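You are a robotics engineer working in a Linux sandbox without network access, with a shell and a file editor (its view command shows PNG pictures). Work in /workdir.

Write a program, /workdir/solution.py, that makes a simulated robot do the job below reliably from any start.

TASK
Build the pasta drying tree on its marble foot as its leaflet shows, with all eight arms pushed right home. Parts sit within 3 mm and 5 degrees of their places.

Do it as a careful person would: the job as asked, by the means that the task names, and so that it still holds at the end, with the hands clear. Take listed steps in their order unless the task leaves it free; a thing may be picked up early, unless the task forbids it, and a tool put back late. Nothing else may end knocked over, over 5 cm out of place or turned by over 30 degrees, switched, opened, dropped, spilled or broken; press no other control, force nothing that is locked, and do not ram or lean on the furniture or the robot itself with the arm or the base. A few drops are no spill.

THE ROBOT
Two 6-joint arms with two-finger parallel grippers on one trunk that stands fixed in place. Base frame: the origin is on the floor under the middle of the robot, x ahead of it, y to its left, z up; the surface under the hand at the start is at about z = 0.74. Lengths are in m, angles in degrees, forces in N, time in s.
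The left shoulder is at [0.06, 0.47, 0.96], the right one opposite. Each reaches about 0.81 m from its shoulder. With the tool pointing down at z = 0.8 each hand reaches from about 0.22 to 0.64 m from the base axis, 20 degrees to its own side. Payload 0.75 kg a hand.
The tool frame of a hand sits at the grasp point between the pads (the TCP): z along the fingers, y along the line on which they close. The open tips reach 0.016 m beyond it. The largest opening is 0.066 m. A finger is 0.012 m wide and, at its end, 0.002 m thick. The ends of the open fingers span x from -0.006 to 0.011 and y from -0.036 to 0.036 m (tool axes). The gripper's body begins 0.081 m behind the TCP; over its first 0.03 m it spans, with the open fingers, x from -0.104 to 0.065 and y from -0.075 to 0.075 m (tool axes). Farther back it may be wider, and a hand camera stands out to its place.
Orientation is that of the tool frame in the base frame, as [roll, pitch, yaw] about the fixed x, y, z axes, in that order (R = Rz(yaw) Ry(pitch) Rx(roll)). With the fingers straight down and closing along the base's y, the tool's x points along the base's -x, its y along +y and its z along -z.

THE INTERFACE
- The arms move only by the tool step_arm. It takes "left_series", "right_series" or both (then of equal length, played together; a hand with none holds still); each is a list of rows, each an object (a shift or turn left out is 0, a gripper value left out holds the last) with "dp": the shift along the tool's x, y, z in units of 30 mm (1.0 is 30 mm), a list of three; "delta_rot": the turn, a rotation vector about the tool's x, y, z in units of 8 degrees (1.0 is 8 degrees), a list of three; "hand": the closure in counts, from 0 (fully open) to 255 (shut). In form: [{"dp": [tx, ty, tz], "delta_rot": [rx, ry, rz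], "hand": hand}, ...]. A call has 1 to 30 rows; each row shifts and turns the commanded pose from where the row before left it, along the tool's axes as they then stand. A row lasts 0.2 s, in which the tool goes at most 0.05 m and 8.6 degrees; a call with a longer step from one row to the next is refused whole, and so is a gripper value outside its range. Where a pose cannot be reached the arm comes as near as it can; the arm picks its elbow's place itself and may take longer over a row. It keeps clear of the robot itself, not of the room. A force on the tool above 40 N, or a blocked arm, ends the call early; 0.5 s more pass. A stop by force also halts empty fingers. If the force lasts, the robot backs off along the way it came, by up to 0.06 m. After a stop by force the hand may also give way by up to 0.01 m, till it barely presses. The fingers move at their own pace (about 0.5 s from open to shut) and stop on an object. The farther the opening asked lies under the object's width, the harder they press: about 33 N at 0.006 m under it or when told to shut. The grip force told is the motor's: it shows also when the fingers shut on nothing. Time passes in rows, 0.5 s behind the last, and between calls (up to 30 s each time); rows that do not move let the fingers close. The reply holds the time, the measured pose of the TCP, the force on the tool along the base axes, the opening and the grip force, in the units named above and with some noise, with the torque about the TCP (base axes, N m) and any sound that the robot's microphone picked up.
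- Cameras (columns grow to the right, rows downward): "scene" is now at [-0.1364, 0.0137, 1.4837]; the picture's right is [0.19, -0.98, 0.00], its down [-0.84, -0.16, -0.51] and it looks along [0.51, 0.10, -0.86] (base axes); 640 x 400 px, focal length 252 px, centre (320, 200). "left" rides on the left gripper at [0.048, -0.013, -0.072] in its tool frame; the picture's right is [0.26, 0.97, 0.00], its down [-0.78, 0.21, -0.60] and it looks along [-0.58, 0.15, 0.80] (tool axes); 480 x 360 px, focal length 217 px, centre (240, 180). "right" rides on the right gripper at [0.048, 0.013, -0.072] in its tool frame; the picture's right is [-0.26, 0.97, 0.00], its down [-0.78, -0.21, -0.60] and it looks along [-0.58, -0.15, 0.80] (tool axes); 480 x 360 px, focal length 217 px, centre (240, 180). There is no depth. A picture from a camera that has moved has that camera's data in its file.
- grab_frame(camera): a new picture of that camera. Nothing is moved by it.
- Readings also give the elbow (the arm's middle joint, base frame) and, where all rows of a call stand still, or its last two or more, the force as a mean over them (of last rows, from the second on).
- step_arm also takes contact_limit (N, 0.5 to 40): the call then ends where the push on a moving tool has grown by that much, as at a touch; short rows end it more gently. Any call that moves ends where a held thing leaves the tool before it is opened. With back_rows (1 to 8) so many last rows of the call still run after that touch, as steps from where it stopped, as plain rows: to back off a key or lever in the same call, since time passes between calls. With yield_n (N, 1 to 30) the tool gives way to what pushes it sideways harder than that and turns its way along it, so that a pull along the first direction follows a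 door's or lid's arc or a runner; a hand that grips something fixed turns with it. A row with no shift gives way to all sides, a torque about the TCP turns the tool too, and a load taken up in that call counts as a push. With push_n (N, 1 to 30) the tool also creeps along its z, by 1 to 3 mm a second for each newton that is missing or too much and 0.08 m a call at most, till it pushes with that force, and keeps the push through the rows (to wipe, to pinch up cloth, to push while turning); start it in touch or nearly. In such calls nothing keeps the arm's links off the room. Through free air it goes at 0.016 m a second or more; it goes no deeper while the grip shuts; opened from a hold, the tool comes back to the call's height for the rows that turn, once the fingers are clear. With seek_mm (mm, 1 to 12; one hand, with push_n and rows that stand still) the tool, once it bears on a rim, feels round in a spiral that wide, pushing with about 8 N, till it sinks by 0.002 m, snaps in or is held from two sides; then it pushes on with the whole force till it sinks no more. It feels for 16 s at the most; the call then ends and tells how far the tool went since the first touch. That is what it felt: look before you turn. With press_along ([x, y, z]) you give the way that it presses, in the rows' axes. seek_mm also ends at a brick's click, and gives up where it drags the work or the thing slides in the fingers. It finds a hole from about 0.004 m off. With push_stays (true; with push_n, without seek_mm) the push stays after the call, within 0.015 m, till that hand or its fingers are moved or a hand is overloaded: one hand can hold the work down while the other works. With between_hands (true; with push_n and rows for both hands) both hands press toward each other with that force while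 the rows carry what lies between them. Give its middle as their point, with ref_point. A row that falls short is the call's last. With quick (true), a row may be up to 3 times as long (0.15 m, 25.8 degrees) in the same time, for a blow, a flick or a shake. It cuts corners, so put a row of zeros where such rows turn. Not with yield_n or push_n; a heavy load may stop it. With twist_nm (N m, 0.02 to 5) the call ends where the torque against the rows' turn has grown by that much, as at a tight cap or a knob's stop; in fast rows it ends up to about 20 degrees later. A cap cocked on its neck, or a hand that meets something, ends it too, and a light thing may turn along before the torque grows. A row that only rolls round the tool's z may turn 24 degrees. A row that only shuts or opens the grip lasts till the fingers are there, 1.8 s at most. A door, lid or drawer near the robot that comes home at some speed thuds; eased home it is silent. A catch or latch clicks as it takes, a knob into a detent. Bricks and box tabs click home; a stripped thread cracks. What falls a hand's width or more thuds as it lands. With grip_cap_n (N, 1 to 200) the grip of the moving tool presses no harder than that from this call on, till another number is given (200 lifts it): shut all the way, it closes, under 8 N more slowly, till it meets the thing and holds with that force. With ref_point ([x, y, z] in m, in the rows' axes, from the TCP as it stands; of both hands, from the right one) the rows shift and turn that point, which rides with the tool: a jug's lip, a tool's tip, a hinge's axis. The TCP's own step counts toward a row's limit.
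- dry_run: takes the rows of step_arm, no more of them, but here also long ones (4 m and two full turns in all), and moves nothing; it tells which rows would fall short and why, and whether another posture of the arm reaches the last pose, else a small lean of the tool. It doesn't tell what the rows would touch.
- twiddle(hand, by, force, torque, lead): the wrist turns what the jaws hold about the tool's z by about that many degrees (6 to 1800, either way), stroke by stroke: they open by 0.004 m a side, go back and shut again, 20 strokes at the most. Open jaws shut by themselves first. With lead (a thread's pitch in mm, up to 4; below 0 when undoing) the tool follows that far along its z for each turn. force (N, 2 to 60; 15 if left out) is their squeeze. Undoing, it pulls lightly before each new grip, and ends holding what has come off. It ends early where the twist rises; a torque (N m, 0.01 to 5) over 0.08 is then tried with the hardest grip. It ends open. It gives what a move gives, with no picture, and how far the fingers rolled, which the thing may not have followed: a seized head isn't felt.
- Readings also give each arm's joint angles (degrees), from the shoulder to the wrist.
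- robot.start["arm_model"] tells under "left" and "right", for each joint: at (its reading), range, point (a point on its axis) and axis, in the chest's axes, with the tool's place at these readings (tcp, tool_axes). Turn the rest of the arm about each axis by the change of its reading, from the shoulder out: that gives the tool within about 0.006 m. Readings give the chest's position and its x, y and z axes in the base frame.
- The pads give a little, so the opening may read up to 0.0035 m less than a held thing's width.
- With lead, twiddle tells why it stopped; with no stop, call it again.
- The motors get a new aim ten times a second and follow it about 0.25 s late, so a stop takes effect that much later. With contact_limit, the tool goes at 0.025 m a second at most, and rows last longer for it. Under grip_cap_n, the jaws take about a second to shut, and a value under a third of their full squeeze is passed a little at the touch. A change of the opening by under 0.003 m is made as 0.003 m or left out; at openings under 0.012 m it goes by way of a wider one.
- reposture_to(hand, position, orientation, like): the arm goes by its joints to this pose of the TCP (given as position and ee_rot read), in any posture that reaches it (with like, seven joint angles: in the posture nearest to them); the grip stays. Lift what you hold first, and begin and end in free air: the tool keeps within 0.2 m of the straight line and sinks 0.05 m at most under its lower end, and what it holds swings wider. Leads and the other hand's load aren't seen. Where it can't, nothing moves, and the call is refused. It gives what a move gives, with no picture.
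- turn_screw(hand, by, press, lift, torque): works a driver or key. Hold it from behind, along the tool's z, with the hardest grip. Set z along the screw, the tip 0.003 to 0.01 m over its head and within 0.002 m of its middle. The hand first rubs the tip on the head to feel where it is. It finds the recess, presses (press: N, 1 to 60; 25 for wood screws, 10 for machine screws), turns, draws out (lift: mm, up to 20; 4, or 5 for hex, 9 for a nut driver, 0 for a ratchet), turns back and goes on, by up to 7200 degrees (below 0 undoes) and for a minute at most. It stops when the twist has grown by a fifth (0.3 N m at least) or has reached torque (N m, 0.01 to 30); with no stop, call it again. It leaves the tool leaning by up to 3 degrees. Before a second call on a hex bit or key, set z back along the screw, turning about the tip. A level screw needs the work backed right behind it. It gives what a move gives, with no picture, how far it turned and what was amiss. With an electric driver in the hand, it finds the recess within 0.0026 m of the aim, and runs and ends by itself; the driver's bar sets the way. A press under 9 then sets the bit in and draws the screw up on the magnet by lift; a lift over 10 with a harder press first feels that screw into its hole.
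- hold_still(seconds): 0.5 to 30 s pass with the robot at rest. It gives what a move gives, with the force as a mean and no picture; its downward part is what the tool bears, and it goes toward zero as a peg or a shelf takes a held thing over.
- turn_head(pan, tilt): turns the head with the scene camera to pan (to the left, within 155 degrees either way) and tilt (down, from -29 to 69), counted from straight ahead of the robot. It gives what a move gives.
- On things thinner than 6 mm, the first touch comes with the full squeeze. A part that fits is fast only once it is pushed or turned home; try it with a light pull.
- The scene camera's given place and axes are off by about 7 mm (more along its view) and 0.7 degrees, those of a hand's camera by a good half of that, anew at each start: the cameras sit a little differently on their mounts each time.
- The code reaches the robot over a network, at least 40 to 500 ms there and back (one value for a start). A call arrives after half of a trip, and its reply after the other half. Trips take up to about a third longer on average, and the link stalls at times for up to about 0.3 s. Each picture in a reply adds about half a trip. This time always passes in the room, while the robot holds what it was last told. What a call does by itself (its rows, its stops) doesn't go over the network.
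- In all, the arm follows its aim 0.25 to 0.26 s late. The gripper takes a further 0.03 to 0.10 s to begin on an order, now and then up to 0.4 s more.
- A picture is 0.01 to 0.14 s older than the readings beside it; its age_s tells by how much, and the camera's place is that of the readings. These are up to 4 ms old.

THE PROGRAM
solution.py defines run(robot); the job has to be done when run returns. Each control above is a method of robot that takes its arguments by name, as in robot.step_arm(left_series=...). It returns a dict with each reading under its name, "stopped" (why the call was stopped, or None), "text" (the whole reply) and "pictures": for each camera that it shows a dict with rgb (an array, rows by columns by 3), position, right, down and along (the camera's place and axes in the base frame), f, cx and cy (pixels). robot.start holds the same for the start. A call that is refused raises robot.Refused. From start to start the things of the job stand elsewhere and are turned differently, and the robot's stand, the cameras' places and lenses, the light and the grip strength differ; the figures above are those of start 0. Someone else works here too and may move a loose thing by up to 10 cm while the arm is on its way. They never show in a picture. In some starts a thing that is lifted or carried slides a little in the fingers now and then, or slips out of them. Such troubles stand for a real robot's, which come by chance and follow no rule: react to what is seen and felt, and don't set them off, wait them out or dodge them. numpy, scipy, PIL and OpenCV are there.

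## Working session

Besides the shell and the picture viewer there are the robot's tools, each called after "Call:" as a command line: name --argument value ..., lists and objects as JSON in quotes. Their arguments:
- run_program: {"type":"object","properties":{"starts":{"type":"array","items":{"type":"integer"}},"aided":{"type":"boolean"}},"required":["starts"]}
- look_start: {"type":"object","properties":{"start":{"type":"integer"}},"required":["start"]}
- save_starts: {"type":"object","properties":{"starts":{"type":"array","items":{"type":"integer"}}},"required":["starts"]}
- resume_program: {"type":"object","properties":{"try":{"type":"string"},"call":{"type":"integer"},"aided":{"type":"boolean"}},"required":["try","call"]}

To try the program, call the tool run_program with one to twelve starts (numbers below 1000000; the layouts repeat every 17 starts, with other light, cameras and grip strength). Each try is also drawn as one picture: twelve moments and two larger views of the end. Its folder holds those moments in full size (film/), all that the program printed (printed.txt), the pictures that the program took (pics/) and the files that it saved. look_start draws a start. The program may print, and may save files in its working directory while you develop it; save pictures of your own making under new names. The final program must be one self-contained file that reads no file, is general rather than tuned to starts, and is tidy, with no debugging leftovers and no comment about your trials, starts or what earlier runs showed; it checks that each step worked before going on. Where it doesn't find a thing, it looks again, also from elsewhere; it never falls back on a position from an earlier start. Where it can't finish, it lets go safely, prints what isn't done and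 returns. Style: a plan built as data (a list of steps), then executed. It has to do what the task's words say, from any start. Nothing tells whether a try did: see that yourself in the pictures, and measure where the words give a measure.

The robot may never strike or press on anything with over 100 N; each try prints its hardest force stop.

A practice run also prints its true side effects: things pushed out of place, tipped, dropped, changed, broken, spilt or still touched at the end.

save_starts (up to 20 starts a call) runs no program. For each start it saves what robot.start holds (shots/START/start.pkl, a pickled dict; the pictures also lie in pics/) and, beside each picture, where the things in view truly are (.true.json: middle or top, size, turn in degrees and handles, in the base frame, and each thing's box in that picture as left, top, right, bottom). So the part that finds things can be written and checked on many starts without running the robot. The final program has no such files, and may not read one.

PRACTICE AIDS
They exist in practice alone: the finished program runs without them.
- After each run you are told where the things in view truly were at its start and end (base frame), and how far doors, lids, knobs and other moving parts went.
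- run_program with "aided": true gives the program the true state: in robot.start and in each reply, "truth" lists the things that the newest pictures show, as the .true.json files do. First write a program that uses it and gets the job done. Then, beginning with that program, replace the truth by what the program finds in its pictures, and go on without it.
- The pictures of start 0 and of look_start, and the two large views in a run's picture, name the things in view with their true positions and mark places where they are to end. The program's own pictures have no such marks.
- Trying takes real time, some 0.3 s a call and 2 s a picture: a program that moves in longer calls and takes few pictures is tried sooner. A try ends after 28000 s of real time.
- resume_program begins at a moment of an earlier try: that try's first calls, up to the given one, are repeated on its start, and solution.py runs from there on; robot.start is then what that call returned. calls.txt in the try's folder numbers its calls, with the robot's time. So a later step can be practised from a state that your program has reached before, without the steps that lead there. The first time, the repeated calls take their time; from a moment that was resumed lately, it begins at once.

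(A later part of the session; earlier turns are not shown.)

```bash
cd /workdir; cat src/70_hands.py src/75_build.py src/80_plan.py
```

```text
# ---------------------------------------------------------------- handling

Choice = namedtuple("Choice", "cost twin grasp destination")


class Handler(Cell):
    """Picks parts up, puts them down and fits them."""

    def choose(self, arm, part, destinations, extra=()):
        """The best grasp that has room both where the part is and at one of the destinations; None if none has."""
        space = Space(self, arm, part.opening, [part], extra)
        best, starts = Choice(np.inf, None, None, None), []
        for (roll, twin), (drawback, grasp) in product(part.twins(), part.grasps()):
            T = part.world() @ twin @ grasp
            starts.append(Choice(roll + drawback + arm.strain(T), twin, grasp, T))
        for cost, twin, grasp, T in sorted(starts, key=lambda choice: choice.cost):
            if cost >= best.cost:
                break
            cost += self.squeeze(space, T)
            ends = [(cost + arm.strain(there @ grasp), there) for there in destinations if cost < best.cost]
            for total, there in sorted(ends, key=lambda end: end[0])[:6]:
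                if total < best.cost:
                    total += self.squeeze(space, there @ grasp)
                    best = min(best, Choice(total, twin, grasp, there), key=lambda choice: choice.cost)
        return best if best.cost < np.inf else None

    @staticmethod
    def squeeze(space, T):
        """The drawback of how little room the hand has at T."""
        room = space.access(T)
        return 5 * ramp(room, 0.014, 0) if room > 2 * MM else np.inf

    def grasp(self, arm, part, grasp, looks=(APPROACH, 0.04)):
        """Shuts the fingers on a part, looking at it from these distances on the way in."""
        def goal(back):
            return part.world() @ grasp @ shift(0, 0, -back)

        self.park(self.other(arm))
        arm.grip(part.opening)
        self.travel(arm, goal(looks[0]))
        for back in (*looks[1:], 0.027):
            self.confirm(arm, part)
            arm.settle(goal(back), within=1.2 * MM if back < 0.03 else 4 * MM)
        arm.glide(goal(0), 0.007)
        arm.grip(0)
        if not part.fills(arm.width):
            arm.grip(part.opening)
            arm.glide(arm.pose @ shift(0, 0, -APPROACH))
            raise Trouble(f"the {arm.side} hand missed the {part.name}")
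        part.hand_over(arm.tool)
        part.blur(part.in_pads([1, 2, 1], [3, 1.5, 3]))
        between_pads = np.diag(np.array([0, 2.5 / MM, 0, 1 / DEG, 0, 1 / DEG]) ** 2)
        self.belief.learn(part, arm.tool, inverse(grasp), between_pads)
        arm.load, part.slack = part, spread(0, 0)

    def pick(self, arm, part, choice):
        part.T = part.T @ choice.twin
        self.grasp(arm, part, choice.grasp)
        part.origin = part.world()
        arm.glide(shift(UP * LIFT) @ arm.pose, 0.007)

    def check_load(self, arm, view):
        """Measures how the held part now lies in the fingers, in which it may have slid and swung."""
        part = arm.load
        part.blur(part.in_pads([0.3, 0.1, 0.3], [0.1, 0.4, 0.1]))
        for sinking in ((0,), (-8, 8, 16)):
            poses = [inverse(arm.camera.T) @ PAD @ frame(about_y(swing), (0, 0, sunk * MM)) @ inverse(PAD) @ part.T
                     @ shift(0, 0, slide * MM)
                     for sunk, swing, slide in product(sinking, range(-25, 26, 5), range(-44, 21, 4))]
            if self.track(view, part, part.in_pads([12, 0.5, 12], [1, 10, 1]), poses):
                return True
        return False

    def let_go(self, arm):
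        """Opens the fingers, leaving the part where it is, and draws the hand back."""
        part = arm.load
        arm.relax()
        arm.load, clear = None, arm.pose @ shift(0, 0, -0.055)
        if part.host:
            clear = shift(part.world()[:3, 2] * 0.035 * part.is_arm) @ clear
            part.reseat()
        else:
            part.hand_over(self.room)
            T = part.T
            if slope_of(T) < 12:
                part.T, part.slack = frame(about_z(heading(T[:3, 0])), [*T[:2, 3], TABLE]), ON_TABLE
                part.blur(ON_TABLE / 9)
            else:
                part.slack = TUMBLED
                part.blur(TUMBLED / 4)
        arm.grip(part.opening)
        arm.glide(clear, 0.01)

    def set_down(self, arm, T):
        """Puts the held part on the table at T."""
        part = arm.load
        self.travel(arm, shift(UP * 0.035) @ T @ inverse(part.T))
        self.check_load(arm, self.picture(arm))
        arm.settle(shift(UP * 0.008) @ T, part.T, 2 * MM)
        arm.push([part.world(), shift(UP * -3 * MM) @ T], part.T)
        self.let_go(arm)
        self.confirm(arm, part)

    def take_aim(self, arm, host):
        """Measures the held part and its host in one picture."""
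        view = self.picture(arm)
        if not self.check_load(arm, view):
            arm.load.misses += 1
            raise Trouble(f"the {arm.load.name} is not to be seen in the {arm.side} hand")
        if not self.track(view, host) and host is not self.other(arm).load:
            self.doubt(arm, host, view)
        if host is not self.foot:
            self.track(view, self.foot)

    def sees_tip(self, part, holder):
        """Measures the tip of a held arm, and the hub, with the camera of the hand that holds the hub."""
        view = self.picture(holder)
        self.check_load(holder, view)
        part.blur(part.in_pads([0.7, 0.1, 0.7], [0.1, 0.7, 0.1]) + part.axial(3, 0))
        T = inverse(holder.camera.world()) @ part.world()
        return self.track(view, part, part.axial(12, 0), [T @ shift(0, 0, slide * MM) for slide in range(-15, 36, 5)])

    def enter(self, arm, host, seat):
        """Lines the held part up with a seat of host, by sight, and brings it home there."""
        part = arm.load

        def goal(out, above=0.0):
            return shift(UP * above) @ host.world() @ seat @ shift(0, 0, part.depth + out) @ part.end

        self.travel(arm, goal(0.03, 0.075 * part.is_arm) @ inverse(part.tip))
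        self.take_aim(arm, host)
        if part.is_arm:  # level with the hole, the fingers hide most of it; so the tip is first shown over the hub
            for out in (-6 * MM, -24 * MM):
                arm.settle(goal(out, 0.034), part.tip, 3 * MM)
                if self.sees_tip(part, self.other(arm)):
                    break
            arm.glide(goal(0.012, 0.025), tip=part.tip)
        for _ in range(3):
            arm.settle(goal(8 * MM), part.tip, 2 * MM)
            self.take_aim(arm, host)
            if arm.miss(goal(8 * MM), part.tip) < 3.5 * MM:
                break
        aside = shift(level(137 * part.misses) * min(part.misses, 3) * 0.8 * MM)
        arm.settle(goal(3.5 * MM) @ aside, part.tip, MM)
        part.host, part.seat = host, seat
        self.press(arm, aside)

    def drive(self, arm, aside, lead):
        """Pushes the held part along its fit in stages, stirring it where it sticks, until it is felt to stop.

        The arm is soft, so it presses the harder the greater the lead of its command.
        """
        part = arm.load
        seat, goal = part.host.world() @ part.seat, part.world() @ part.end

        def out():
            return part.offset()[2, 3]

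        for aim in (part.depth - 6 * MM, part.depth - 12 * MM, -4 * MM, -8 * MM, -12 * MM):
            if aim < out() - 2 * MM:
                start, goal = goal, seat @ shift(0, 0, aim) @ part.end @ aside
                arm.push([start, goal], part.tip)
                if out() > aim + 3 * MM and abs(out()) > 1.5 * MM:
                    yielded = (inverse(goal) @ part.world() @ part.end)[:2, 3].clip(-1.5 * MM, 1.5 * MM)
                    middle = goal @ shift(*-yielded, MM)
                    arm.push([goal, *(middle @ shift(level(45 * k) * (1 + k / 8) * MM) for k in range(17)), goal], part.tip)
                if out() > aim + lead:
                    return

    def press(self, arm, aside=np.eye(4)):
        """Brings the held part home by feel and sees that it is there; else draws it out again."""
        part = arm.load
        for lead, within in ((3 * MM, 2.5 * MM), (8 * MM, 5 * MM)):
            self.drive(arm, aside, lead)
            if part.offset()[2, 3] > part.depth - 2.5 * MM:
                break
            view = self.picture(arm)
            self.check_load(arm, view)
            self.track(view, part.host)
            T = part.offset()
            if slope_of(T) > 7 or np.linalg.norm((T @ part.end)[:2, 3]) > 5 * MM:
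                break
            if abs(T[2, 3]) < within:
                return
        back = part.depth + 8 * MM - part.offset()[2, 3]
        part.host, part.misses = None, part.misses + 1
        arm.relax()
        arm.glide(part.world() @ shift(0, 0, back), 0.004, part.T)
        raise Trouble(f"the {part.name} does not go into its fit")

    def proud(self, arm, part):
        """How far a fitted part is seen to stand out of its seat."""
        part.blur(part.in_seat([0.2, 0.2, 3], 0.3))
        view = self.picture(arm)
        self.track(view, part.host)
        if not self.track(view, part):
            self.doubt(arm, part, view)
        return part.offset()[2, 3]


# ---------------------------------------------------------------- building

SPAN = 0.16  # the radius that the fitted arms sweep


class Builder(Handler):
    """The steps of the job. The left hand stacks, turns and holds the tree; the right one fits the arms."""

    def __init__(self, robot):
        super().__init__(robot)
        self.workplace = None

    def survey(self):
        """Calibrates the cameras, finds the table and all parts, and chooses where to build."""
        for arm in self.arms if self.table is None else ():
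            for y in (0.3, 0.2, 0.38):
                arm.reset(pointing([0.3, y * arm.sign, 1.06], 0, 0))
                arm.grip(0.066)
                if self.calibrate(arm):
                    break
            arm.reset(arm.parked)
        view = self.overview()
        self.table = self.table or Table(view)
        for part in self.parts.values():
            while part.parent is None:
                self.seek(part, view)
        if self.track(view, self.foot):
            self.table = Table(view)
        arms = [part.world() for part in self.parts.values() if part.is_arm]
        axis = np.linalg.svd([T[:3, 2] for T in arms])[2][0]
        self.table.rack = frame(about_z(heading(axis)), [*np.mean(arms, axis=0)[:2, 3], TABLE])
        self.workplace = self.best_workplace()

    def small_parts(self):
        return [part for part in self.loose() if part is not self.foot and not part.is_arm]

    def best_workplace(self):
        """Where both hands reach the tree well and its arms can swing round; the foot's own place if that will do."""
        spots = np.vstack([self.foot.at, self.table.spots(0.01, 0.09)])
        rack = from_segment(spots, *carry(self.table.rack, [[0, -0.125, 0], [0, 0.125, 0]]))
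        faults = np.array([self.left.distance(spots) - 0.6, self.right.distance(spots) - 0.71, 0.21 - rack,
                           spots[:, 0] + SPAN + 0.02 - min(self.table.backs), 0.085 - self.table.inset(spots)])
        drag = np.linalg.norm(spots - self.foot.at, axis=1)
        crowd = sum(ramp(np.linalg.norm(spots - part.at, axis=1), 0.2, 0.12) for part in self.small_parts())
        return spots[(20 * faults.clip(0).sum(0) + drag + 0.1 * (drag > 0) + 0.08 * crowd).argmin()]

    def canopy(self):
        """Points all over the room that the tree and its lower arms will take."""
        rings = [(0.03, z) for z in np.arange(0, 0.3, 0.02)] + [(r, 0.18) for r in np.arange(SPAN, 0.03, -0.02)]
        return np.array([self.workplace + level(a) * r + UP * z for r, z in rings for a in range(0, 360, 8)])

    def in_the_way(self):
        """The small parts that the foot would run into, or that could not be taken from under the arms."""
        for part in self.small_parts():
            lane = from_segment(part.at, self.foot.at, self.workplace)
            if lane < min(0.095 + part.shape.radius, np.linalg.norm(part.at - self.foot.at) - 2 * MM):
                yield part
            elif part.name not in ("column", "dark hub") and np.linalg.norm(part.at - self.workplace) < 0.26:
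                choice = self.choose(self.left, part, [part.world()], [self.canopy()])
                if choice is None or choice.cost > 5:
                    yield part

    def berths(self, part):
        """Free spots on the table, away from the tree, the best first."""
        spots = self.table.spots(0.02, 0.09 if part.is_arm else 0.05)
        arm = self.right if part.is_arm else self.left
        others = np.vstack([carry(other.world(), other.skin[::3]) for other in self.known([part])])
        room = np.linalg.norm(spots[:, None, :2] - others[:, :2], axis=2).min(1) - HALF_ARM * part.is_arm
        room = np.minimum(room, from_segment(spots, self.foot.at, self.workplace) - 0.075)
        faults = np.array([0.08 - room, 0.23 - np.linalg.norm(spots - self.workplace, axis=1),
                           abs(arm.distance(spots) - 0.42) - 0.12, spots[:, 0] + 0.12 - min(self.table.backs)])
        cost = 10 * faults.clip(0).sum(0) + 0.3 * np.linalg.norm(spots - part.at, axis=1)
        chosen = []
        for k in np.argsort(cost):
            if room[k] > 0.045 and len(chosen) < 3 and all(np.linalg.norm(spots[k] - spot) > 0.05 for spot in chosen):
                chosen.append(spots[k])
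        return chosen

    def resting_poses(self, part):
        """Lists of poses to put a part down in: standing, else lying across the left hand's way."""
        spots = self.berths(part)
        if not part.is_arm:
            for spot in spots:
                yield [frame(about_z(yaw), spot) for yaw in range(0, 360, 30)]
        for spot in spots:
            turns = range(0, 180, 30) if part.is_arm else (-90, 90)
            yield [frame(about_z(self.left.bearing(spot) + turn) @ about_y(90) @ about_z(face),
                         spot + UP * part.width / 2)
                   for turn in turns for face in ((0,) if part.is_arm else range(0, 360, 90))]

    def move_aside(self, part):
        """Moves a loose part to a free spot, with whichever hand can."""
        for destinations in self.resting_poses(part):
            choices = [(self.choose(arm, part, destinations), arm) for arm in self.arms]
            choices = [(choice, arm) for choice, arm in choices if choice]
            if choices:
                choice, arm = min(choices, key=lambda entry: entry[0].cost + 5 * (entry[1].load is not None))
                self.empty(arm)
                self.pick(arm, part, choice)
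                self.set_down(arm, choice.destination)
                return True
        return False

    def empty(self, arm, but=None):
        """Frees a hand: of the tree where it is, of a loose part at a free spot."""
        part = arm.load
        if part is None or part is but:
            return
        if part.host or part is self.foot:
            return self.let_go(arm)
        space = Space(self, arm, part.opening)
        places = list(self.resting_poses(part))
        places.insert(0 if part.is_arm else len(places), [part.origin])
        for destinations in places:
            cost, T = self.easiest(arm, space, destinations)
            if cost < np.inf:
                return self.set_down(arm, T)
        raise Trouble(f"there is no place to put the {part.name} down")

    def easiest(self, arm, space, destinations):
        """The cost of the best of these poses for the held part, and that pose."""
        tools = [T @ inverse(arm.load.T) for T in destinations]
        costs = [arm.strain(T) + self.squeeze(space, T) for T in tools]
        return min(costs), destinations[int(np.argmin(costs))]

    def fetch(self, arm, part, destinations):
        """Picks up a loose part so that it can be brought to one of the destinations."""
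        choice = self.choose(arm, part, destinations)
        if choice:
            return self.pick(arm, part, choice)
        neighbours = sorted(self.small_parts(), key=lambda other: np.linalg.norm(other.at - part.at))
        if not any(self.move_aside(other) for other in [part] * part.is_arm + neighbours[:3]):
            self.mislay(part)
        raise Trouble(f"the {part.name} could not be taken as it lay")

    def make_room(self):
        for part in self.parts.values():
            if part.parent is None and not part.is_arm:
                self.seek(part)
        for arm in self.arms:
            self.empty(arm, self.foot)
        for part in list(self.in_the_way()):
            if not self.move_aside(part):
                self.workplace = self.best_workplace()

    def bring_foot(self):
        """Slides the foot, which is too heavy to lift, to the workplace by its tenon."""
        foot = self.foot
        for arm in self.arms:
            self.empty(arm)
        if foot.parent is None:
            self.seek(foot)
        if np.linalg.norm(foot.at - self.workplace) > 0.012:
            self.workplace = self.best_workplace()
            self.make_room()
        if np.linalg.norm(foot.at - self.workplace) > 0.012:
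            ends = [frame(about_z(turn) @ foot.world()[:3, :3], self.workplace) for turn in (0, -20, 20)]
            choices = [(self.choose(arm, foot, ends), arm) for arm in self.arms]
            choice, arm = min(choices, key=lambda entry: entry[0].cost if entry[0] else np.inf)
            if choice is None:
                raise Trouble("neither hand can slide the foot")
            self.grasp(arm, foot, choice.grasp)
            for _ in range(3):
                if np.linalg.norm(foot.at - self.workplace) > 0.007:
                    lead = unit(self.workplace - foot.at) * 5 * MM
                    arm.glide(shift(lead) @ choice.destination, 0.006, foot.T)
            self.let_go(arm)
            self.park(self.right)
        for side in (20, -20):
            self.park(self.right)
            self.confirm(self.left, foot, self.peer(self.left, foot.at + UP * 0.03, side, 0.06))

    def fit(self, arm, part, host, seats):
        """Fits a part at one of these seats of host, lets go, and sees that it is home."""
        self.empty(arm, part)
        if part.host is None:
            if part.misses > 3:
                self.empty(arm)
                part.misses = 0
            if part.parent is None:
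                self.seek(part)
            destinations = [host.world() @ seat for seat in seats]
            if arm.load is None:
                self.fetch(arm, part, destinations)
            cost, T = self.easiest(arm, Space(self, arm, part.opening), destinations)
            if cost == np.inf:
                self.empty(arm)
                raise Trouble(f"the {part.name} lay awkwardly in the hand")
            self.enter(arm, host, next(seat for seat, there in zip(seats, destinations) if there is T))
        else:
            if arm.load is None:
                choice = self.choose(arm, part, [part.world()])
                if choice is None:
                    raise Trouble(f"the {part.name} is out of the hand's reach")
                self.grasp(arm, part, choice.grasp)
            self.press(arm)
        self.let_go(arm)
        if self.proud(arm, part) > (2.2 + 1.5 * part.presses) * MM:
            part.presses += 1
            raise Trouble(f"the {part.name} is not quite home")
        part.home = True

    def stack(self, name, host_name):
        part, host = self.parts[name], self.parts[host_name]
        self.empty(self.right)
        self.park(self.right)
        self.fit(self.left, part, host, host.top_seats())

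    def turn(self, hub, degrees):
        """Turns the whole tree by the held hub, upright over its foot; slowly, since rattling works the arms loose."""
        foot, below = self.foot, hub.below()
        drift = (self.workplace - foot.at).clip(-2 * MM, 2 * MM) * (abs(degrees) > 30)
        at = foot.at + drift + UP * (sum(part.shape.height for part in below) - 1.5 * MM)
        try:
            self.left.glide(frame(about_z(heading(hub.world()[:3, 0]) + degrees), at), 0.004, hub.T)
        finally:
            if hub.parent is self.left.tool and abs(degrees) > 6:
                hub.blur(hub.axial(0, 4))
                for part in below[1:]:
                    part.reseat()
                foot.T = foot.T @ frame(about_z(heading(hub.offset()[:3, 0])))
                foot.blur(spread([4, 4, 0], [0, 0, 5]))
                self.belief.learn(hub, hub.host, hub.seat, np.linalg.inv(hub.play()))

    def stroke(self, hub, degrees):
        """Takes the hub anew by two flats without holes, and turns it clockwise by this much into the holding pose."""
        side = self.left.bearing(self.foot.at) - 45 + degrees - heading(hub.world()[:3, 0])

        def grasp(tilt):
            return pointing(UP * 0.028, side, tilt) @ inverse(PAD)

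        tilt = min((30, 35, 40, 45), key=lambda tilt: abs(tilt - 40) / 10 + sum(
            self.left.strain(hub.world() @ frame(about_z(turn)) @ grasp(tilt)) for turn in (0, -degrees)))
        self.grasp(self.left, hub, grasp(tilt), looks=(0.055,))
        if abs(degrees) > 6:
            self.turn(hub, -degrees - 2 * PLAY)
            self.turn(hub, PLAY)
        self.check_load(self.left, self.picture(self.left))

    def fitted_arms(self, hub):
        return [part for part in self.parts.values() if part.is_arm and part.host is hub]

    def to_turn(self, hub, seat):
        """How far the tree must turn clockwise for this hole to face the right hand."""
        return wrap(heading((hub.world() @ seat)[:3, 2]) - self.left.bearing(self.foot.at) + 90 - 160) + 160

    def present(self, hub):
        """Turns and holds the tree with a hole that wants an arm toward the right hand; gives its seat and its arm."""
        for _ in range(5):
            holes = [(seat, next((part for part in self.fitted_arms(hub) if np.allclose(part.seat, seat)), None))
                     for seat in hub.hole_seats()]
            seat, part = min((hole for hole in holes if not (hole[1] and hole[1].home)),
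                             key=lambda hole: self.to_turn(hub, hole[0]))
            if self.left.load is hub and self.to_turn(hub, seat) < 18:
                return seat, part
            if self.right.load and self.right.load.host:
                self.let_go(self.right)
            self.empty(self.left)
            degrees = self.to_turn(hub, seat)
            self.stroke(hub, degrees if degrees < 112 else (degrees - 22) % 90 + 22)
        raise Trouble(f"no hole of the {hub.name} comes round")

    def fit_arm(self, hub_name, _):
        hub = self.parts[hub_name]
        seat, part = self.present(hub)
        part = part or self.right.load
        if part is None:
            spare = [part for part in self.parts.values() if part.is_arm and part.host is None]
            if not any(part.parent for part in spare):
                self.seek(spare[0])
            part = min((part for part in spare if part.parent), key=lambda part: self.right.distance(part.at))
        self.fit(self.right, part, hub, [seat])

    def square_up(self, hub_name):
        """Turning leaves every tenon at one end of its play; turning back and forth shares that out."""
        hub = self.parts[hub_name]
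        self.park(self.right)
        if self.left.load is not hub:
            self.stroke(hub, wrap(self.to_turn(hub, hub.hole_seats()[0]) - 25, 90) + 25)
        joints = len(hub.below())
        self.turn(hub, PLAY * (2 * joints - 3))
        self.turn(hub, -PLAY * (joints - 2))
        self.let_go(self.left)
        self.confirm(self.left, hub)

    def withdraw(self):
        """Frees both hands and takes them clear, as far as that can be done."""
        for arm in self.arms:
            for action in (self.empty, self.park):
                try:
                    action(arm)
                except Trouble as trouble:
                    print(trouble)


# -------------------------------------------------------------------- plan

Step = namedtuple("Step", "words action arguments")


def tier(hub):
    return [*(Step(f"push arm {n} of 4 home in the {hub}", Builder.fit_arm, (hub, n)) for n in range(1, 5)),
            Step(f"square up the tree under the {hub}", Builder.square_up, (hub,))]


PLAN = [
    Step("find the parts", Builder.survey, ()),
    Step("make room for the tree", Builder.make_room, ()),
    Step("bring the foot within reach", Builder.bring_foot, ()),
    Step("put the column on the foot", Builder.stack, ("column", "foot")),
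    Step("put the dark hub on the column", Builder.stack, ("dark hub", "column")),
    *tier("dark hub"),
    Step("put the spacer on the dark hub", Builder.stack, ("spacer", "dark hub")),
    Step("put the teal hub on the spacer", Builder.stack, ("teal hub", "spacer")),
    *tier("teal hub"),
    Step("put the finial on the teal hub", Builder.stack, ("finial", "teal hub")),
]
TRIES = 10


def holds(builder, step):
    """Whether what a finished step achieved is still so."""
    if step.action is Builder.bring_foot:
        return builder.foot.parent is not None and np.linalg.norm(builder.foot.at - builder.workplace) < 0.04
    if step.action is Builder.stack:
        return builder.parts[step.arguments[0]].home
    if step.action is Builder.fit_arm:
        return sum(part.home for part in builder.fitted_arms(builder.parts[step.arguments[0]])) >= step.arguments[1]
    return True


def run(robot):
    builder, finished, failures = Builder(robot), set(), Counter()
    while True:
        open_steps = [step for step in PLAN if step not in finished or not holds(builder, step)]
        if not open_steps or failures[open_steps[0]] >= TRIES:
            break
        step = open_steps[0]
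        try:
            step.action(builder, *step.arguments)
            finished.add(step)
            print("done:", step.words)
        except Trouble as trouble:
            failures[step] += 1
            print(f"trouble ({step.words}): {trouble}")
    builder.withdraw()
    for step in open_steps:
        print("not done:", step.words)
```

```bash
cd /workdir; cat src/10_geometry.py src/20_shapes.py src/30_view.py
```

```text
from collections import Counter, namedtuple
from itertools import combinations, product

import cv2
import numpy as np
from scipy.sparse.csgraph import dijkstra
from scipy.spatial import ConvexHull

MM = 0.001
DEG = np.pi / 180
TABLE = 0.74
UP = np.array([0.0, 0.0, 1.0])


class Trouble(Exception):
    """A step did not work out."""


# ---------------------------------------------------------------- geometry

def unit(v):
    return v / (np.linalg.norm(v, axis=-1, keepdims=True) + 1e-15)


def spin(vector):
    """Rotation matrix of a rotation vector."""
    return cv2.Rodrigues(np.asarray(vector, float))[0]


def spin_of(R):
    """Rotation vector of a rotation matrix."""
    half = np.array([R[2, 1] - R[1, 2], R[0, 2] - R[2, 0], R[1, 0] - R[0, 1]]) / 2
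    return half if np.trace(R) > 2.9999 else cv2.Rodrigues(np.ascontiguousarray(R))[0].ravel()


def about_x(degrees):
    return spin([degrees * DEG, 0, 0])


def about_y(degrees):
    return spin([0, degrees * DEG, 0])


def about_z(degrees):
    return spin([0, 0, degrees * DEG])


def frame(R=np.eye(3), p=(0, 0, 0)):
    T = np.eye(4)
    T[:3, :3], T[:3, 3] = R, p
    return T


def shift(*p):
    return frame(p=np.ravel(p))


def inverse(T):
    return frame(T[:3, :3].T, -T[:3, :3].T @ T[:3, 3])


def carry(T, points):
    return np.asarray(points) @ T[:3, :3].T + T[:3, 3]


def nudge(T, twist):
    """T shifted, and turned about its own origin, along its parent's axes."""
    return frame(spin(twist[3:]) @ T[:3, :3], T[:3, 3] + twist[:3])


def gap(A, B):
    """The twist that nudges B into A."""
    return np.r_[A[:3, 3] - B[:3, 3], spin_of(A[:3, :3] @ B[:3, :3].T)]


def spatial(R, origin):
    """Maps a twist about origin, in the axes R, to one about the world's origin."""
    return np.block([[R, np.cross(origin, R.T).T], [np.zeros((3, 3)), R]])


def spread(mm, degrees):
    """Covariance of a pose with these deviations in place and turn."""
    return np.diag(np.r_[np.ones(3) * mm * MM, np.ones(3) * degrees * DEG] ** 2)


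def ramp(x, zero, one):
    return np.clip((x - zero) / (one - zero), 0, 1)


def heading(v):
    return np.arctan2(v[1], v[0]) / DEG


def level(degrees):
    return np.array([np.cos(degrees * DEG), np.sin(degrees * DEG), 0])


def wrap(degrees, period=360):
    return (degrees + period / 2) % period - period / 2


def slope_of(T):
    """The angle between a frame's z axis and its parent's."""
    return np.arccos(np.clip(T[2, 2], -1, 1)) / DEG


def pointing(p, azimuth, tilt):
    """Tool pose at p whose fingers close level and lean from straight down toward azimuth."""
    return frame(about_z(azimuth) @ about_y(-tilt) @ np.diag([-1.0, 1, -1]), p)


def from_segment(points, a, b):
    """Distance of points from the line segment between a and b."""
    along = np.clip((points - a) @ (b - a) / max((b - a) @ (b - a), 1e-12), 0, 1)
    return np.linalg.norm(points - a - np.multiply.outer(along, b - a), axis=-1)


def cuboid(*spans):
    return np.array(list(product(*spans))) * MM


def skin(hulls, pitch=7 * MM):
    """Points along the edges of convex hulls."""
    points = [np.linspace(hull[a], hull[b], int(np.linalg.norm(hull[a] - hull[b]) / pitch) + 2) for hull in hulls
              for a, b in {pair for face in ConvexHull(hull).simplices for pair in combinations(sorted(face), 2)}]
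    points = np.vstack([*hulls, *points])
    return points[np.unique(np.round(points / pitch), axis=0, return_index=True)[1]]


# ------------------------------------------------------------------ shapes

class Shape:
    """Convex solids about a z axis, with points along their edges."""

    def __init__(self, height, radius):
        self.height, self.radius = height * MM, radius * MM
        self.rows, self.solids, self.hulls, self.ball = [], [], [], None

    def edge(self, a, b, face1, face2, soft=False, pitch=2 * MM, margin=MM):
        """A soft edge shows only where it is part of the outline."""
        length = np.linalg.norm(b - a)
        count = max(1, round((length - 2 * margin) / pitch))
        for k in range(count):
            t = (margin + (length - 2 * margin) * (k + 0.5) / count) / length
            self.rows.append(np.r_[a + (b - a) * t, (b - a) / length, face1, face2, soft])

    def solid(self, normals, corners):
        self.solids.append((normals, (corners @ normals.T).max(0)))
        self.hulls.append(corners)

    def prism(self, sides, profile, soft=(), pitch=2 * MM):
        """profile lists (radius, z) in mm from the bottom up; many sides make it round."""
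        profile = np.array(profile) * MM
        angle = 2 * np.pi * np.arange(sides) / sides
        corner = np.c_[np.cos(angle + np.pi / sides), np.sin(angle + np.pi / sides)]
        corner /= np.cos(np.pi / sides) if sides <= 8 else 1
        rings = [np.c_[r * corner, np.full(sides, z)] for r, z in profile]
        walls = [unit(np.c_[dz * np.cos(angle), dz * np.sin(angle), np.full(sides, -dr)])
                 for dr, dz in np.diff(profile, axis=0)]
        faces = [np.tile(-UP, (sides, 1)), *walls, np.tile(UP, (sides, 1))]
        for j, ring in enumerate(rings):
            for i in range(sides):
                self.edge(ring[i - 1], ring[i], faces[j][i], faces[j + 1][i], j in soft, pitch,
                          MM if sides <= 8 else 0)
                if j < len(walls) and profile[j + 1, 1] - profile[j, 1] > 3 * MM:
                    self.edge(ring[i], rings[j + 1][i], walls[j][i], walls[j][(i + 1) % sides],
                              sides > 8, pitch)
        self.solid(np.vstack([*walls, UP, -UP]), np.vstack(rings))
        return self

    def tenon(self):
        z = self.height / MM
        return self.prism(4, [(8, z), (8, z + 13.5), (6.5, z + 15)], soft=(2,))

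    def holes(self, first):
        for out in (level(first + 90 * k) for k in range(4)):
            side = np.cross(UP, out)
            for a in np.arange(16) * np.pi / 8:
                point = out * self.radius + UP * HOLE_Z + HOLE_R * (np.cos(a) * side + np.sin(a) * UP)
                self.rows.append(np.r_[point, np.cos(a) * UP - np.sin(a) * side, out, out, False])
        return self

    def sphere(self, z, radius):
        self.ball = (UP * z, radius)
        k = np.arange(60) + 0.5
        rise, angle = 1 - k / 30, np.pi * (1 + 5 ** 0.5) * k
        normals = np.c_[np.sqrt(1 - rise ** 2)[:, None] * np.c_[np.cos(angle), np.sin(angle)], rise]
        self.solid(normals, UP * z + normals * radius * 0.97)
        return self

    def hides(self, eye, points, grow=0.0):
        """Which points lie behind this shape as seen from eye."""
        rays, hidden = points - eye, np.zeros(len(points), bool)
        for normals, offsets in self.solids:
            rate = rays @ normals.T
            t = (offsets + grow - normals @ eye) / np.where(abs(rate) < 1e-12, 1e-12, rate)
            enter = np.where(rate < 0, t, 0).max(1).clip(0)
            leave = np.where(rate >= 0, t, 1).min(1).clip(None, 1)
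            hidden |= (leave - enter) * np.linalg.norm(rays, axis=1) > 1.2 * MM
        return hidden

    def filling(self, grow):
        """Points spread over the shape's main body, grown or shrunk by this much."""
        corners = np.vstack(self.hulls if self.ball else self.hulls[:1])
        heights = np.linspace(corners[:, 2].min() - grow, corners[:, 2].max() + grow, 5 + int(self.height / 0.015))
        return np.array([level(45 * k) * (self.radius + grow) + UP * z for z in heights for k in range(8)])

    def outline(self, eye):
        """The edge points that show from eye, and the edges' directions."""
        rows = self.rows = np.asarray(self.rows)
        sight = unit(eye - rows[:, :3])
        a, b = (sight * rows[:, 6:9]).sum(1), (sight * rows[:, 9:12]).sum(1)
        rows = rows[np.where(rows[:, 12] > 0, a * b < 0, np.maximum(a, b) > 0.04), :6]
        if self.ball:
            centre, radius = self.ball
            toward, ratio = unit(eye - centre), radius / np.linalg.norm(eye - centre)
            u = unit(np.cross(toward, [0.01, 0, 1]))
            angle = np.arange(48)[:, None] * np.pi / 24
            out = np.cos(angle) * u + np.sin(angle) * np.cross(toward, u)
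            rim = centre + radius * (toward * ratio + out * np.sqrt(1 - ratio ** 2))
            rows = np.vstack([rows, np.c_[rim, np.cross(toward, out)]])
        rows = rows[~self.hides(eye, rows[:, :3], -0.1 * MM)] if self.solids else rows
        return rows[:, :3], rows[:, 3:]


def block(sides, radius, height):
    return Shape(height, radius).prism(sides, [(radius, 0), (radius, height)])


HOLE_Z, HOLE_R, HOLE_DEPTH = 25 * MM, 5.6 * MM, 22 * MM
HALF_ARM = 75 * MM
TENON = 15 * MM
PLAY = 2.0  # degrees that a part can turn either way on its tenon
DROOP = 1.7  # degrees that an arm sinks in its hole


def turns(*degrees):
    return [frame(about_z(turn)) for turn in degrees]


# rests: the tilts at which it can lie on a table; likenesses: other poses in which it looks much the same;
# grip: the height and the width at which it is gripped; first_hole: a hub's holes, in degrees from its tenon's faces
Kind = namedtuple("Kind", "shape colour rests likenesses grip first_hole", defaults=(None,))
KINDS = {
    "foot": Kind(Shape(26, 75).prism(64, [(75, 3), (75, 24), (73, 26)], (1, 2), 5 * MM).tenon(), "white", [0],
                 turns(*range(-40, 50, 8)), (41, 16)),
    "column": Kind(block(4, 17, 130).tenon(), "wood", [0, 90], [], (65, 34)),
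    "dark hub": Kind(block(8, 28, 36).tenon().holes(45), "brown", [0, 90, 145, 180], turns(45), (24, 56), 45),
    "spacer": Kind(block(4, 17, 40).tenon(), "wood", [0, 90, 180], [], (25, 34)),
    "teal hub": Kind(block(8, 28, 36).tenon().holes(0), "teal", [0, 90, 145, 180], turns(45), (24, 56), 0),
    "finial": Kind(block(4, 17, 18).sphere(35 * MM, 18 * MM), "yellow", [0, 88], [], (16, 34)),
    "arm": Kind(Shape(150, 5).prism(20, [(3.5, -75), (5, -73.5), (5, 73.5), (3.5, 75)], (0, 1, 2, 3)), "wood", [90],
                [shift(0, 0, slide * MM) for slide in range(-21, 22, 3)], (0, 10)),
}
RACK_HEIGHT = 21 * MM
RACK_BLOCKS = [cuboid((-50, 50), (-135, 135), (-50, 6)), cuboid((-50, -41), (-135, 135), (-50, 21)),
               cuboid((41, 50), (-135, 135), (-50, 21))]
LYING = frame(about_y(90))
PAD = shift(-2 * MM, 0, 10 * MM)  # the middle of the finger pads, in the tool frame
APPROACH, LIFT = 75 * MM, 30 * MM  # the straight ways in to a grasp and up from it

# A finger in the tool frame (mm, y outward from its pad): its hulls, and the edges that its camera sees.
FINGER_HULLS = [
    np.array([[-3.3, 0, 17], [5, 0, 17], [6, 2.3, 17], [-3.3, 2.3, 17], [-26.5, 6.5, -49], [-26, 28, -49],
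              [17.5, 6.2, -39.5], [17, 24.7, -34.7]]) * MM,
    np.array([[x, y, z] for x, z in ((-27, -49), (-27, -70), (18, -39), (24, -43), (27.5, -49), (27, -70))
              for y in (2.5 - z / 10, 31)]) * MM]
FINGER_EDGES = np.array([
    [[6.37, 2.32, 17.16], [17.01, 24.63, -34.67]], [[-3.08, 0.13, 16.7], [-26.54, 6.56, -49.13]],
    [[-3.08, 0.13, 16.7], [4.4, 0.08, 16.57]], [[0.22, 2.12, -0.85], [-19.35, 7.42, -55.51]],
    [[0.22, 2.12, -0.85], [9.1, 5.94, -42.89]]]) * MM


def both_fingers(points, width):
    return [(points + [0, width / 2, 0]) * [1, sign, 1] for sign in (1, -1)]


def finger_shape(width, edges=FINGER_EDGES):
    shape = Shape(0, 30)
    for a, b in np.concatenate(both_fingers(edges, width)):
        shape.edge(a, b, [1, 0, 0], [0, 0, -1], pitch=2.5 * MM, margin=2.5 * MM)
    return shape


def hand_hulls(width):
    finger = [np.vstack([FINGER_HULLS[0], cuboid((-6, 11), (0, 2), (16,))]), FINGER_HULLS[1]]
    return [side for hull in finger for side in both_fingers(hull, width)] + [
        cuboid((-24, 24), (-75, 75), (-97, -66)), cuboid((24, 66), (-26, 26), (-95, -66)),
        cuboid((-106, -20), (-24, 24), (-135, -95)), cuboid((-35, 35), (-35, 35), (-235, -95))]


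# ---------------------------------------------------------------- pictures

class Fit(namedtuple("Fit", "T share count information pull", defaults=(0.0, 0, None, None))):
    """A pose laid over a picture: of count visible edge points, this share was found in place."""

    @property
    def merit(self):
        return self.count * (self.share - 0.4)


class View:
    """A picture, with the means to lay shapes over its edges. Poses are in the camera's frame."""

    def __init__(self, picture, camera):
        self.rgb, self.f, self.camera = picture["rgb"], picture["f"], camera
        self.centre = np.array([picture["cx"], picture["cy"]]) - 0.5
        self.tones = cv2.GaussianBlur(self.rgb.astype(np.float32) + 40, (0, 0), 0.7)
        self.free = np.ones(self.rgb.shape[:2], bool)
        self.slopes = self.colours = None

    def pixels(self, points):
        return points[..., :2] / np.maximum(points[..., 2:], 5 * MM) * self.f + self.centre

    def sample(self, image, pixels):
        """Values of image at pixels; 0 outside the picture."""
        at = np.round(pixels).astype(int)
        inside = ((at >= 3) & (at < np.array(self.free.shape[::-1]) - 3)).all(-1)
        return np.where(inside, image[at[..., 1] * inside, at[..., 0] * inside], 0)

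    def on_plane(self, image, points):
        """Values of image at points given in the room."""
        return self.sample(image * self.free, self.pixels(carry(inverse(self.camera.world()), points)))

    def colour(self, name, table_points):
        """How much each pixel looks like this colour, judged against the table top's own."""
        if self.colours is None:
            logs = np.log(cv2.GaussianBlur(self.rgb.astype(np.float32), (0, 0), 0.7) + 10)
            tints = logs[..., 0] - logs[..., 1], logs[..., 2] - logs[..., 1], logs[..., 1]
            seen = np.array([self.on_plane(tint, table_points) for tint in tints]).T
            seen = seen[(seen[:, 2] > 4.5) & (seen[:, 0] > -0.4)]
            if len(seen) > len(self.camera.tints):
                self.camera.tints = seen
            seen = self.camera.tints
            if len(seen) < 20:
                return np.zeros(self.free.shape)
            mint = np.median(seen[abs(seen[:, 0] - np.percentile(seen[:, 0], 20)) < 0.04], axis=0)
            red, blue, light = (tint - own for tint, own in zip(tints, mint))
            warm, yellow = ramp(red, 0.08, 0.16), -blue / np.maximum(red, 0.05)
            self.colours = {
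                "table": ramp(np.maximum(abs(red), abs(blue)), 0.09, 0.05) * ramp(light, -1.1, -0.8),
                "white": ramp(abs(red - 0.14), 0.11, 0.07) * ramp(blue, -0.05, 0) * ramp(light, -0.7, -0.4),
                "wood": warm * ramp(abs(yellow - 1.15), 0.95, 0.65) * ramp(light, -1.3, -0.9),
                "yellow": ramp(yellow, 1.7, 2.2) * ramp(blue, -0.2, -0.35),
                "brown": warm * ramp(light, -0.15, -0.3) * np.maximum(ramp(yellow, 0.65, 0.4), ramp(light, -0.9, -1.2)),
                "teal": ramp(red, -0.12, -0.22)}
        return self.colours[name]

    def cover(self, hulls, grow=0):
        """The part of the picture that these convex hulls fill."""
        mask = np.zeros(self.free.shape, np.uint8)
        for hull in hulls:
            if hull[:, 2].max() > 0.01:
                cv2.fillConvexPoly(mask, cv2.convexHull(np.round(self.pixels(hull)).astype(np.int32)), 1)
        return cv2.dilate(mask, cv2.getStructuringElement(cv2.MORPH_ELLIPSE, (2 * grow + 1,) * 2)) > 0

    def edges(self, shape, T, others=()):
        """The shape's visible edge points, their pixels and the edges' normals in the picture."""
        points, along = shape.outline(inverse(T)[:3, 3])
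        points, along = carry(T, points), along @ T[:3, :3].T
        shown = (points[:, 2] > 0.02) & (self.sample(self.free, self.pixels(points)) > 0)
        for other, there in others:
            back = inverse(there)
            shown[shown] = ~other.hides(back[:3, 3], carry(back, points[shown]), 0.8 * MM)
        points, along = points[shown], along[shown]
        pixels = self.pixels(points)
        tangent = unit(self.pixels(points + 1e-4 * along) - pixels)
        return points, pixels, np.c_[-tangent[:, 1], tangent[:, 0]]

    def match(self, pixels, normals, reach):
        """Offset and strength of the likeliest edge within reach of each pixel."""
        steps = np.arange(-reach - 1.5, reach + 1.51, 0.5)
        line = pixels[:, None] + steps[:, None] * normals[:, None]
        profile = 0
        for aside in (-1, 0, 1):
            at = (line + aside * normals[:, None, ::-1] * [1, -1]).astype(np.float32)
            profile += cv2.remap(self.tones, at, None, cv2.INTER_CUBIC, borderMode=cv2.BORDER_REPLICATE)
        profile *= 100 / profile.mean(1, keepdims=True)
        slope = np.linalg.norm(profile[:, 2:] - profile[:, :-2], axis=2)
        before, here, after = slope[:, :-2], slope[:, 1:-1], slope[:, 2:]
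        offset = steps[2:-2] + 0.25 * np.clip((before - after) / np.minimum(before - 2 * here + after, -1e-6), -1, 1)
        strength = np.where((here >= before) & (here > after), here, 0)
        best = np.arange(len(pixels)), (np.sqrt(strength) * np.exp(-0.8 * (offset / reach) ** 2)).argmax(1)
        return offset[best], strength[best]

    def fit(self, shape, T, expected, doubt, others=(), reaches=(5, 4, 3, 2.5, 2, 2)):
        """Refines T against the edges, given the pose expected with the covariance doubt."""
        prior = np.linalg.inv(doubt)
        for reach in reaches:
            points, pixels, normals = self.edges(shape, T, others)
            if len(points) < 12:
                return Fit(T)
            offset, strength = self.match(pixels, normals, reach)
            depth = points[:, 2:]
            rate = self.f * np.c_[normals / depth, -(normals * points[:, :2]).sum(1, keepdims=True) / depth ** 2]
            J = np.c_[rate, np.cross(points - T[:3, 3], rate)]
            trust = np.clip(strength / 12, 0, 1) * (strength > 2) / (0.3 * reach) ** 2
            step, pull = np.zeros(6), prior @ gap(expected, T)
            for width in (0.5, 0.5, 0.25, 0.25, 0.25):
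                weight = trust / (1 + ((offset - J @ step) / (width * reach)) ** 2) ** 2
                information = J.T @ (J * weight[:, None])
                step = np.linalg.solve(information + prior, J.T @ (weight * offset) + pull)
            T = nudge(T, step)
        rest = offset - J @ step
        share = np.mean((abs(rest) < 0.8) & (strength > 3))
        return Fit(T, share, len(points), information, J.T @ (weight * rest))

    def search(self, shape, poses, span, others=()):
        """Slides each pose up to span pixels over the picture; returns them best first."""
        if self.slopes is None:
            soft = cv2.GaussianBlur(np.log(self.tones) * 100, (0, 0), 0.8)
            dx, dy = cv2.Sobel(soft, -1, 1, 0) / 8, cv2.Sobel(soft, -1, 0, 1) / 8
            maps = []
            for c, s, _ in (level(22.5 * k).astype(np.float32) for k in range(8)):
                across = (np.linalg.norm(dx * c + dy * s, axis=2) - np.linalg.norm(dy * c - dx * s, axis=2)).clip(0)
                across = np.where(self.free, across / (across + 5), 0.15).astype(np.float32)
                maps.append(cv2.GaussianBlur(cv2.dilate(across, np.ones((3, 3))), (0, 0), 1))
            self.slopes = np.pad(maps, ((0, 0), (60, 60), (60, 60)))
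        span, found = int(min(span, 60)), []
        for T in poses:
            points, pixels, normals = self.edges(shape, T, others)
            if len(points) < 12:
                continue
            kinds = np.round(np.arctan2(normals[:, 1], normals[:, 0]) * 8 / np.pi).astype(int) % 8
            score = sum(self.slopes[kind, y - span:y + span + 1, x - span:x + span + 1]
                        for kind, (x, y) in zip(kinds, np.round(pixels).astype(int) + 60)) / (len(points) + 15)
            down, right = np.array(np.unravel_index(score.argmax(), score.shape)) - span
            ray = points.mean(0) / points[:, 2].mean()
            swing = np.cross(unit(ray), unit(ray + np.array([right, down, 0]) / self.f))
            found.append((score.max(), frame(spin(swing)) @ T))
        return [T for _, T in sorted(found, key=lambda entry: -entry[0])]
```

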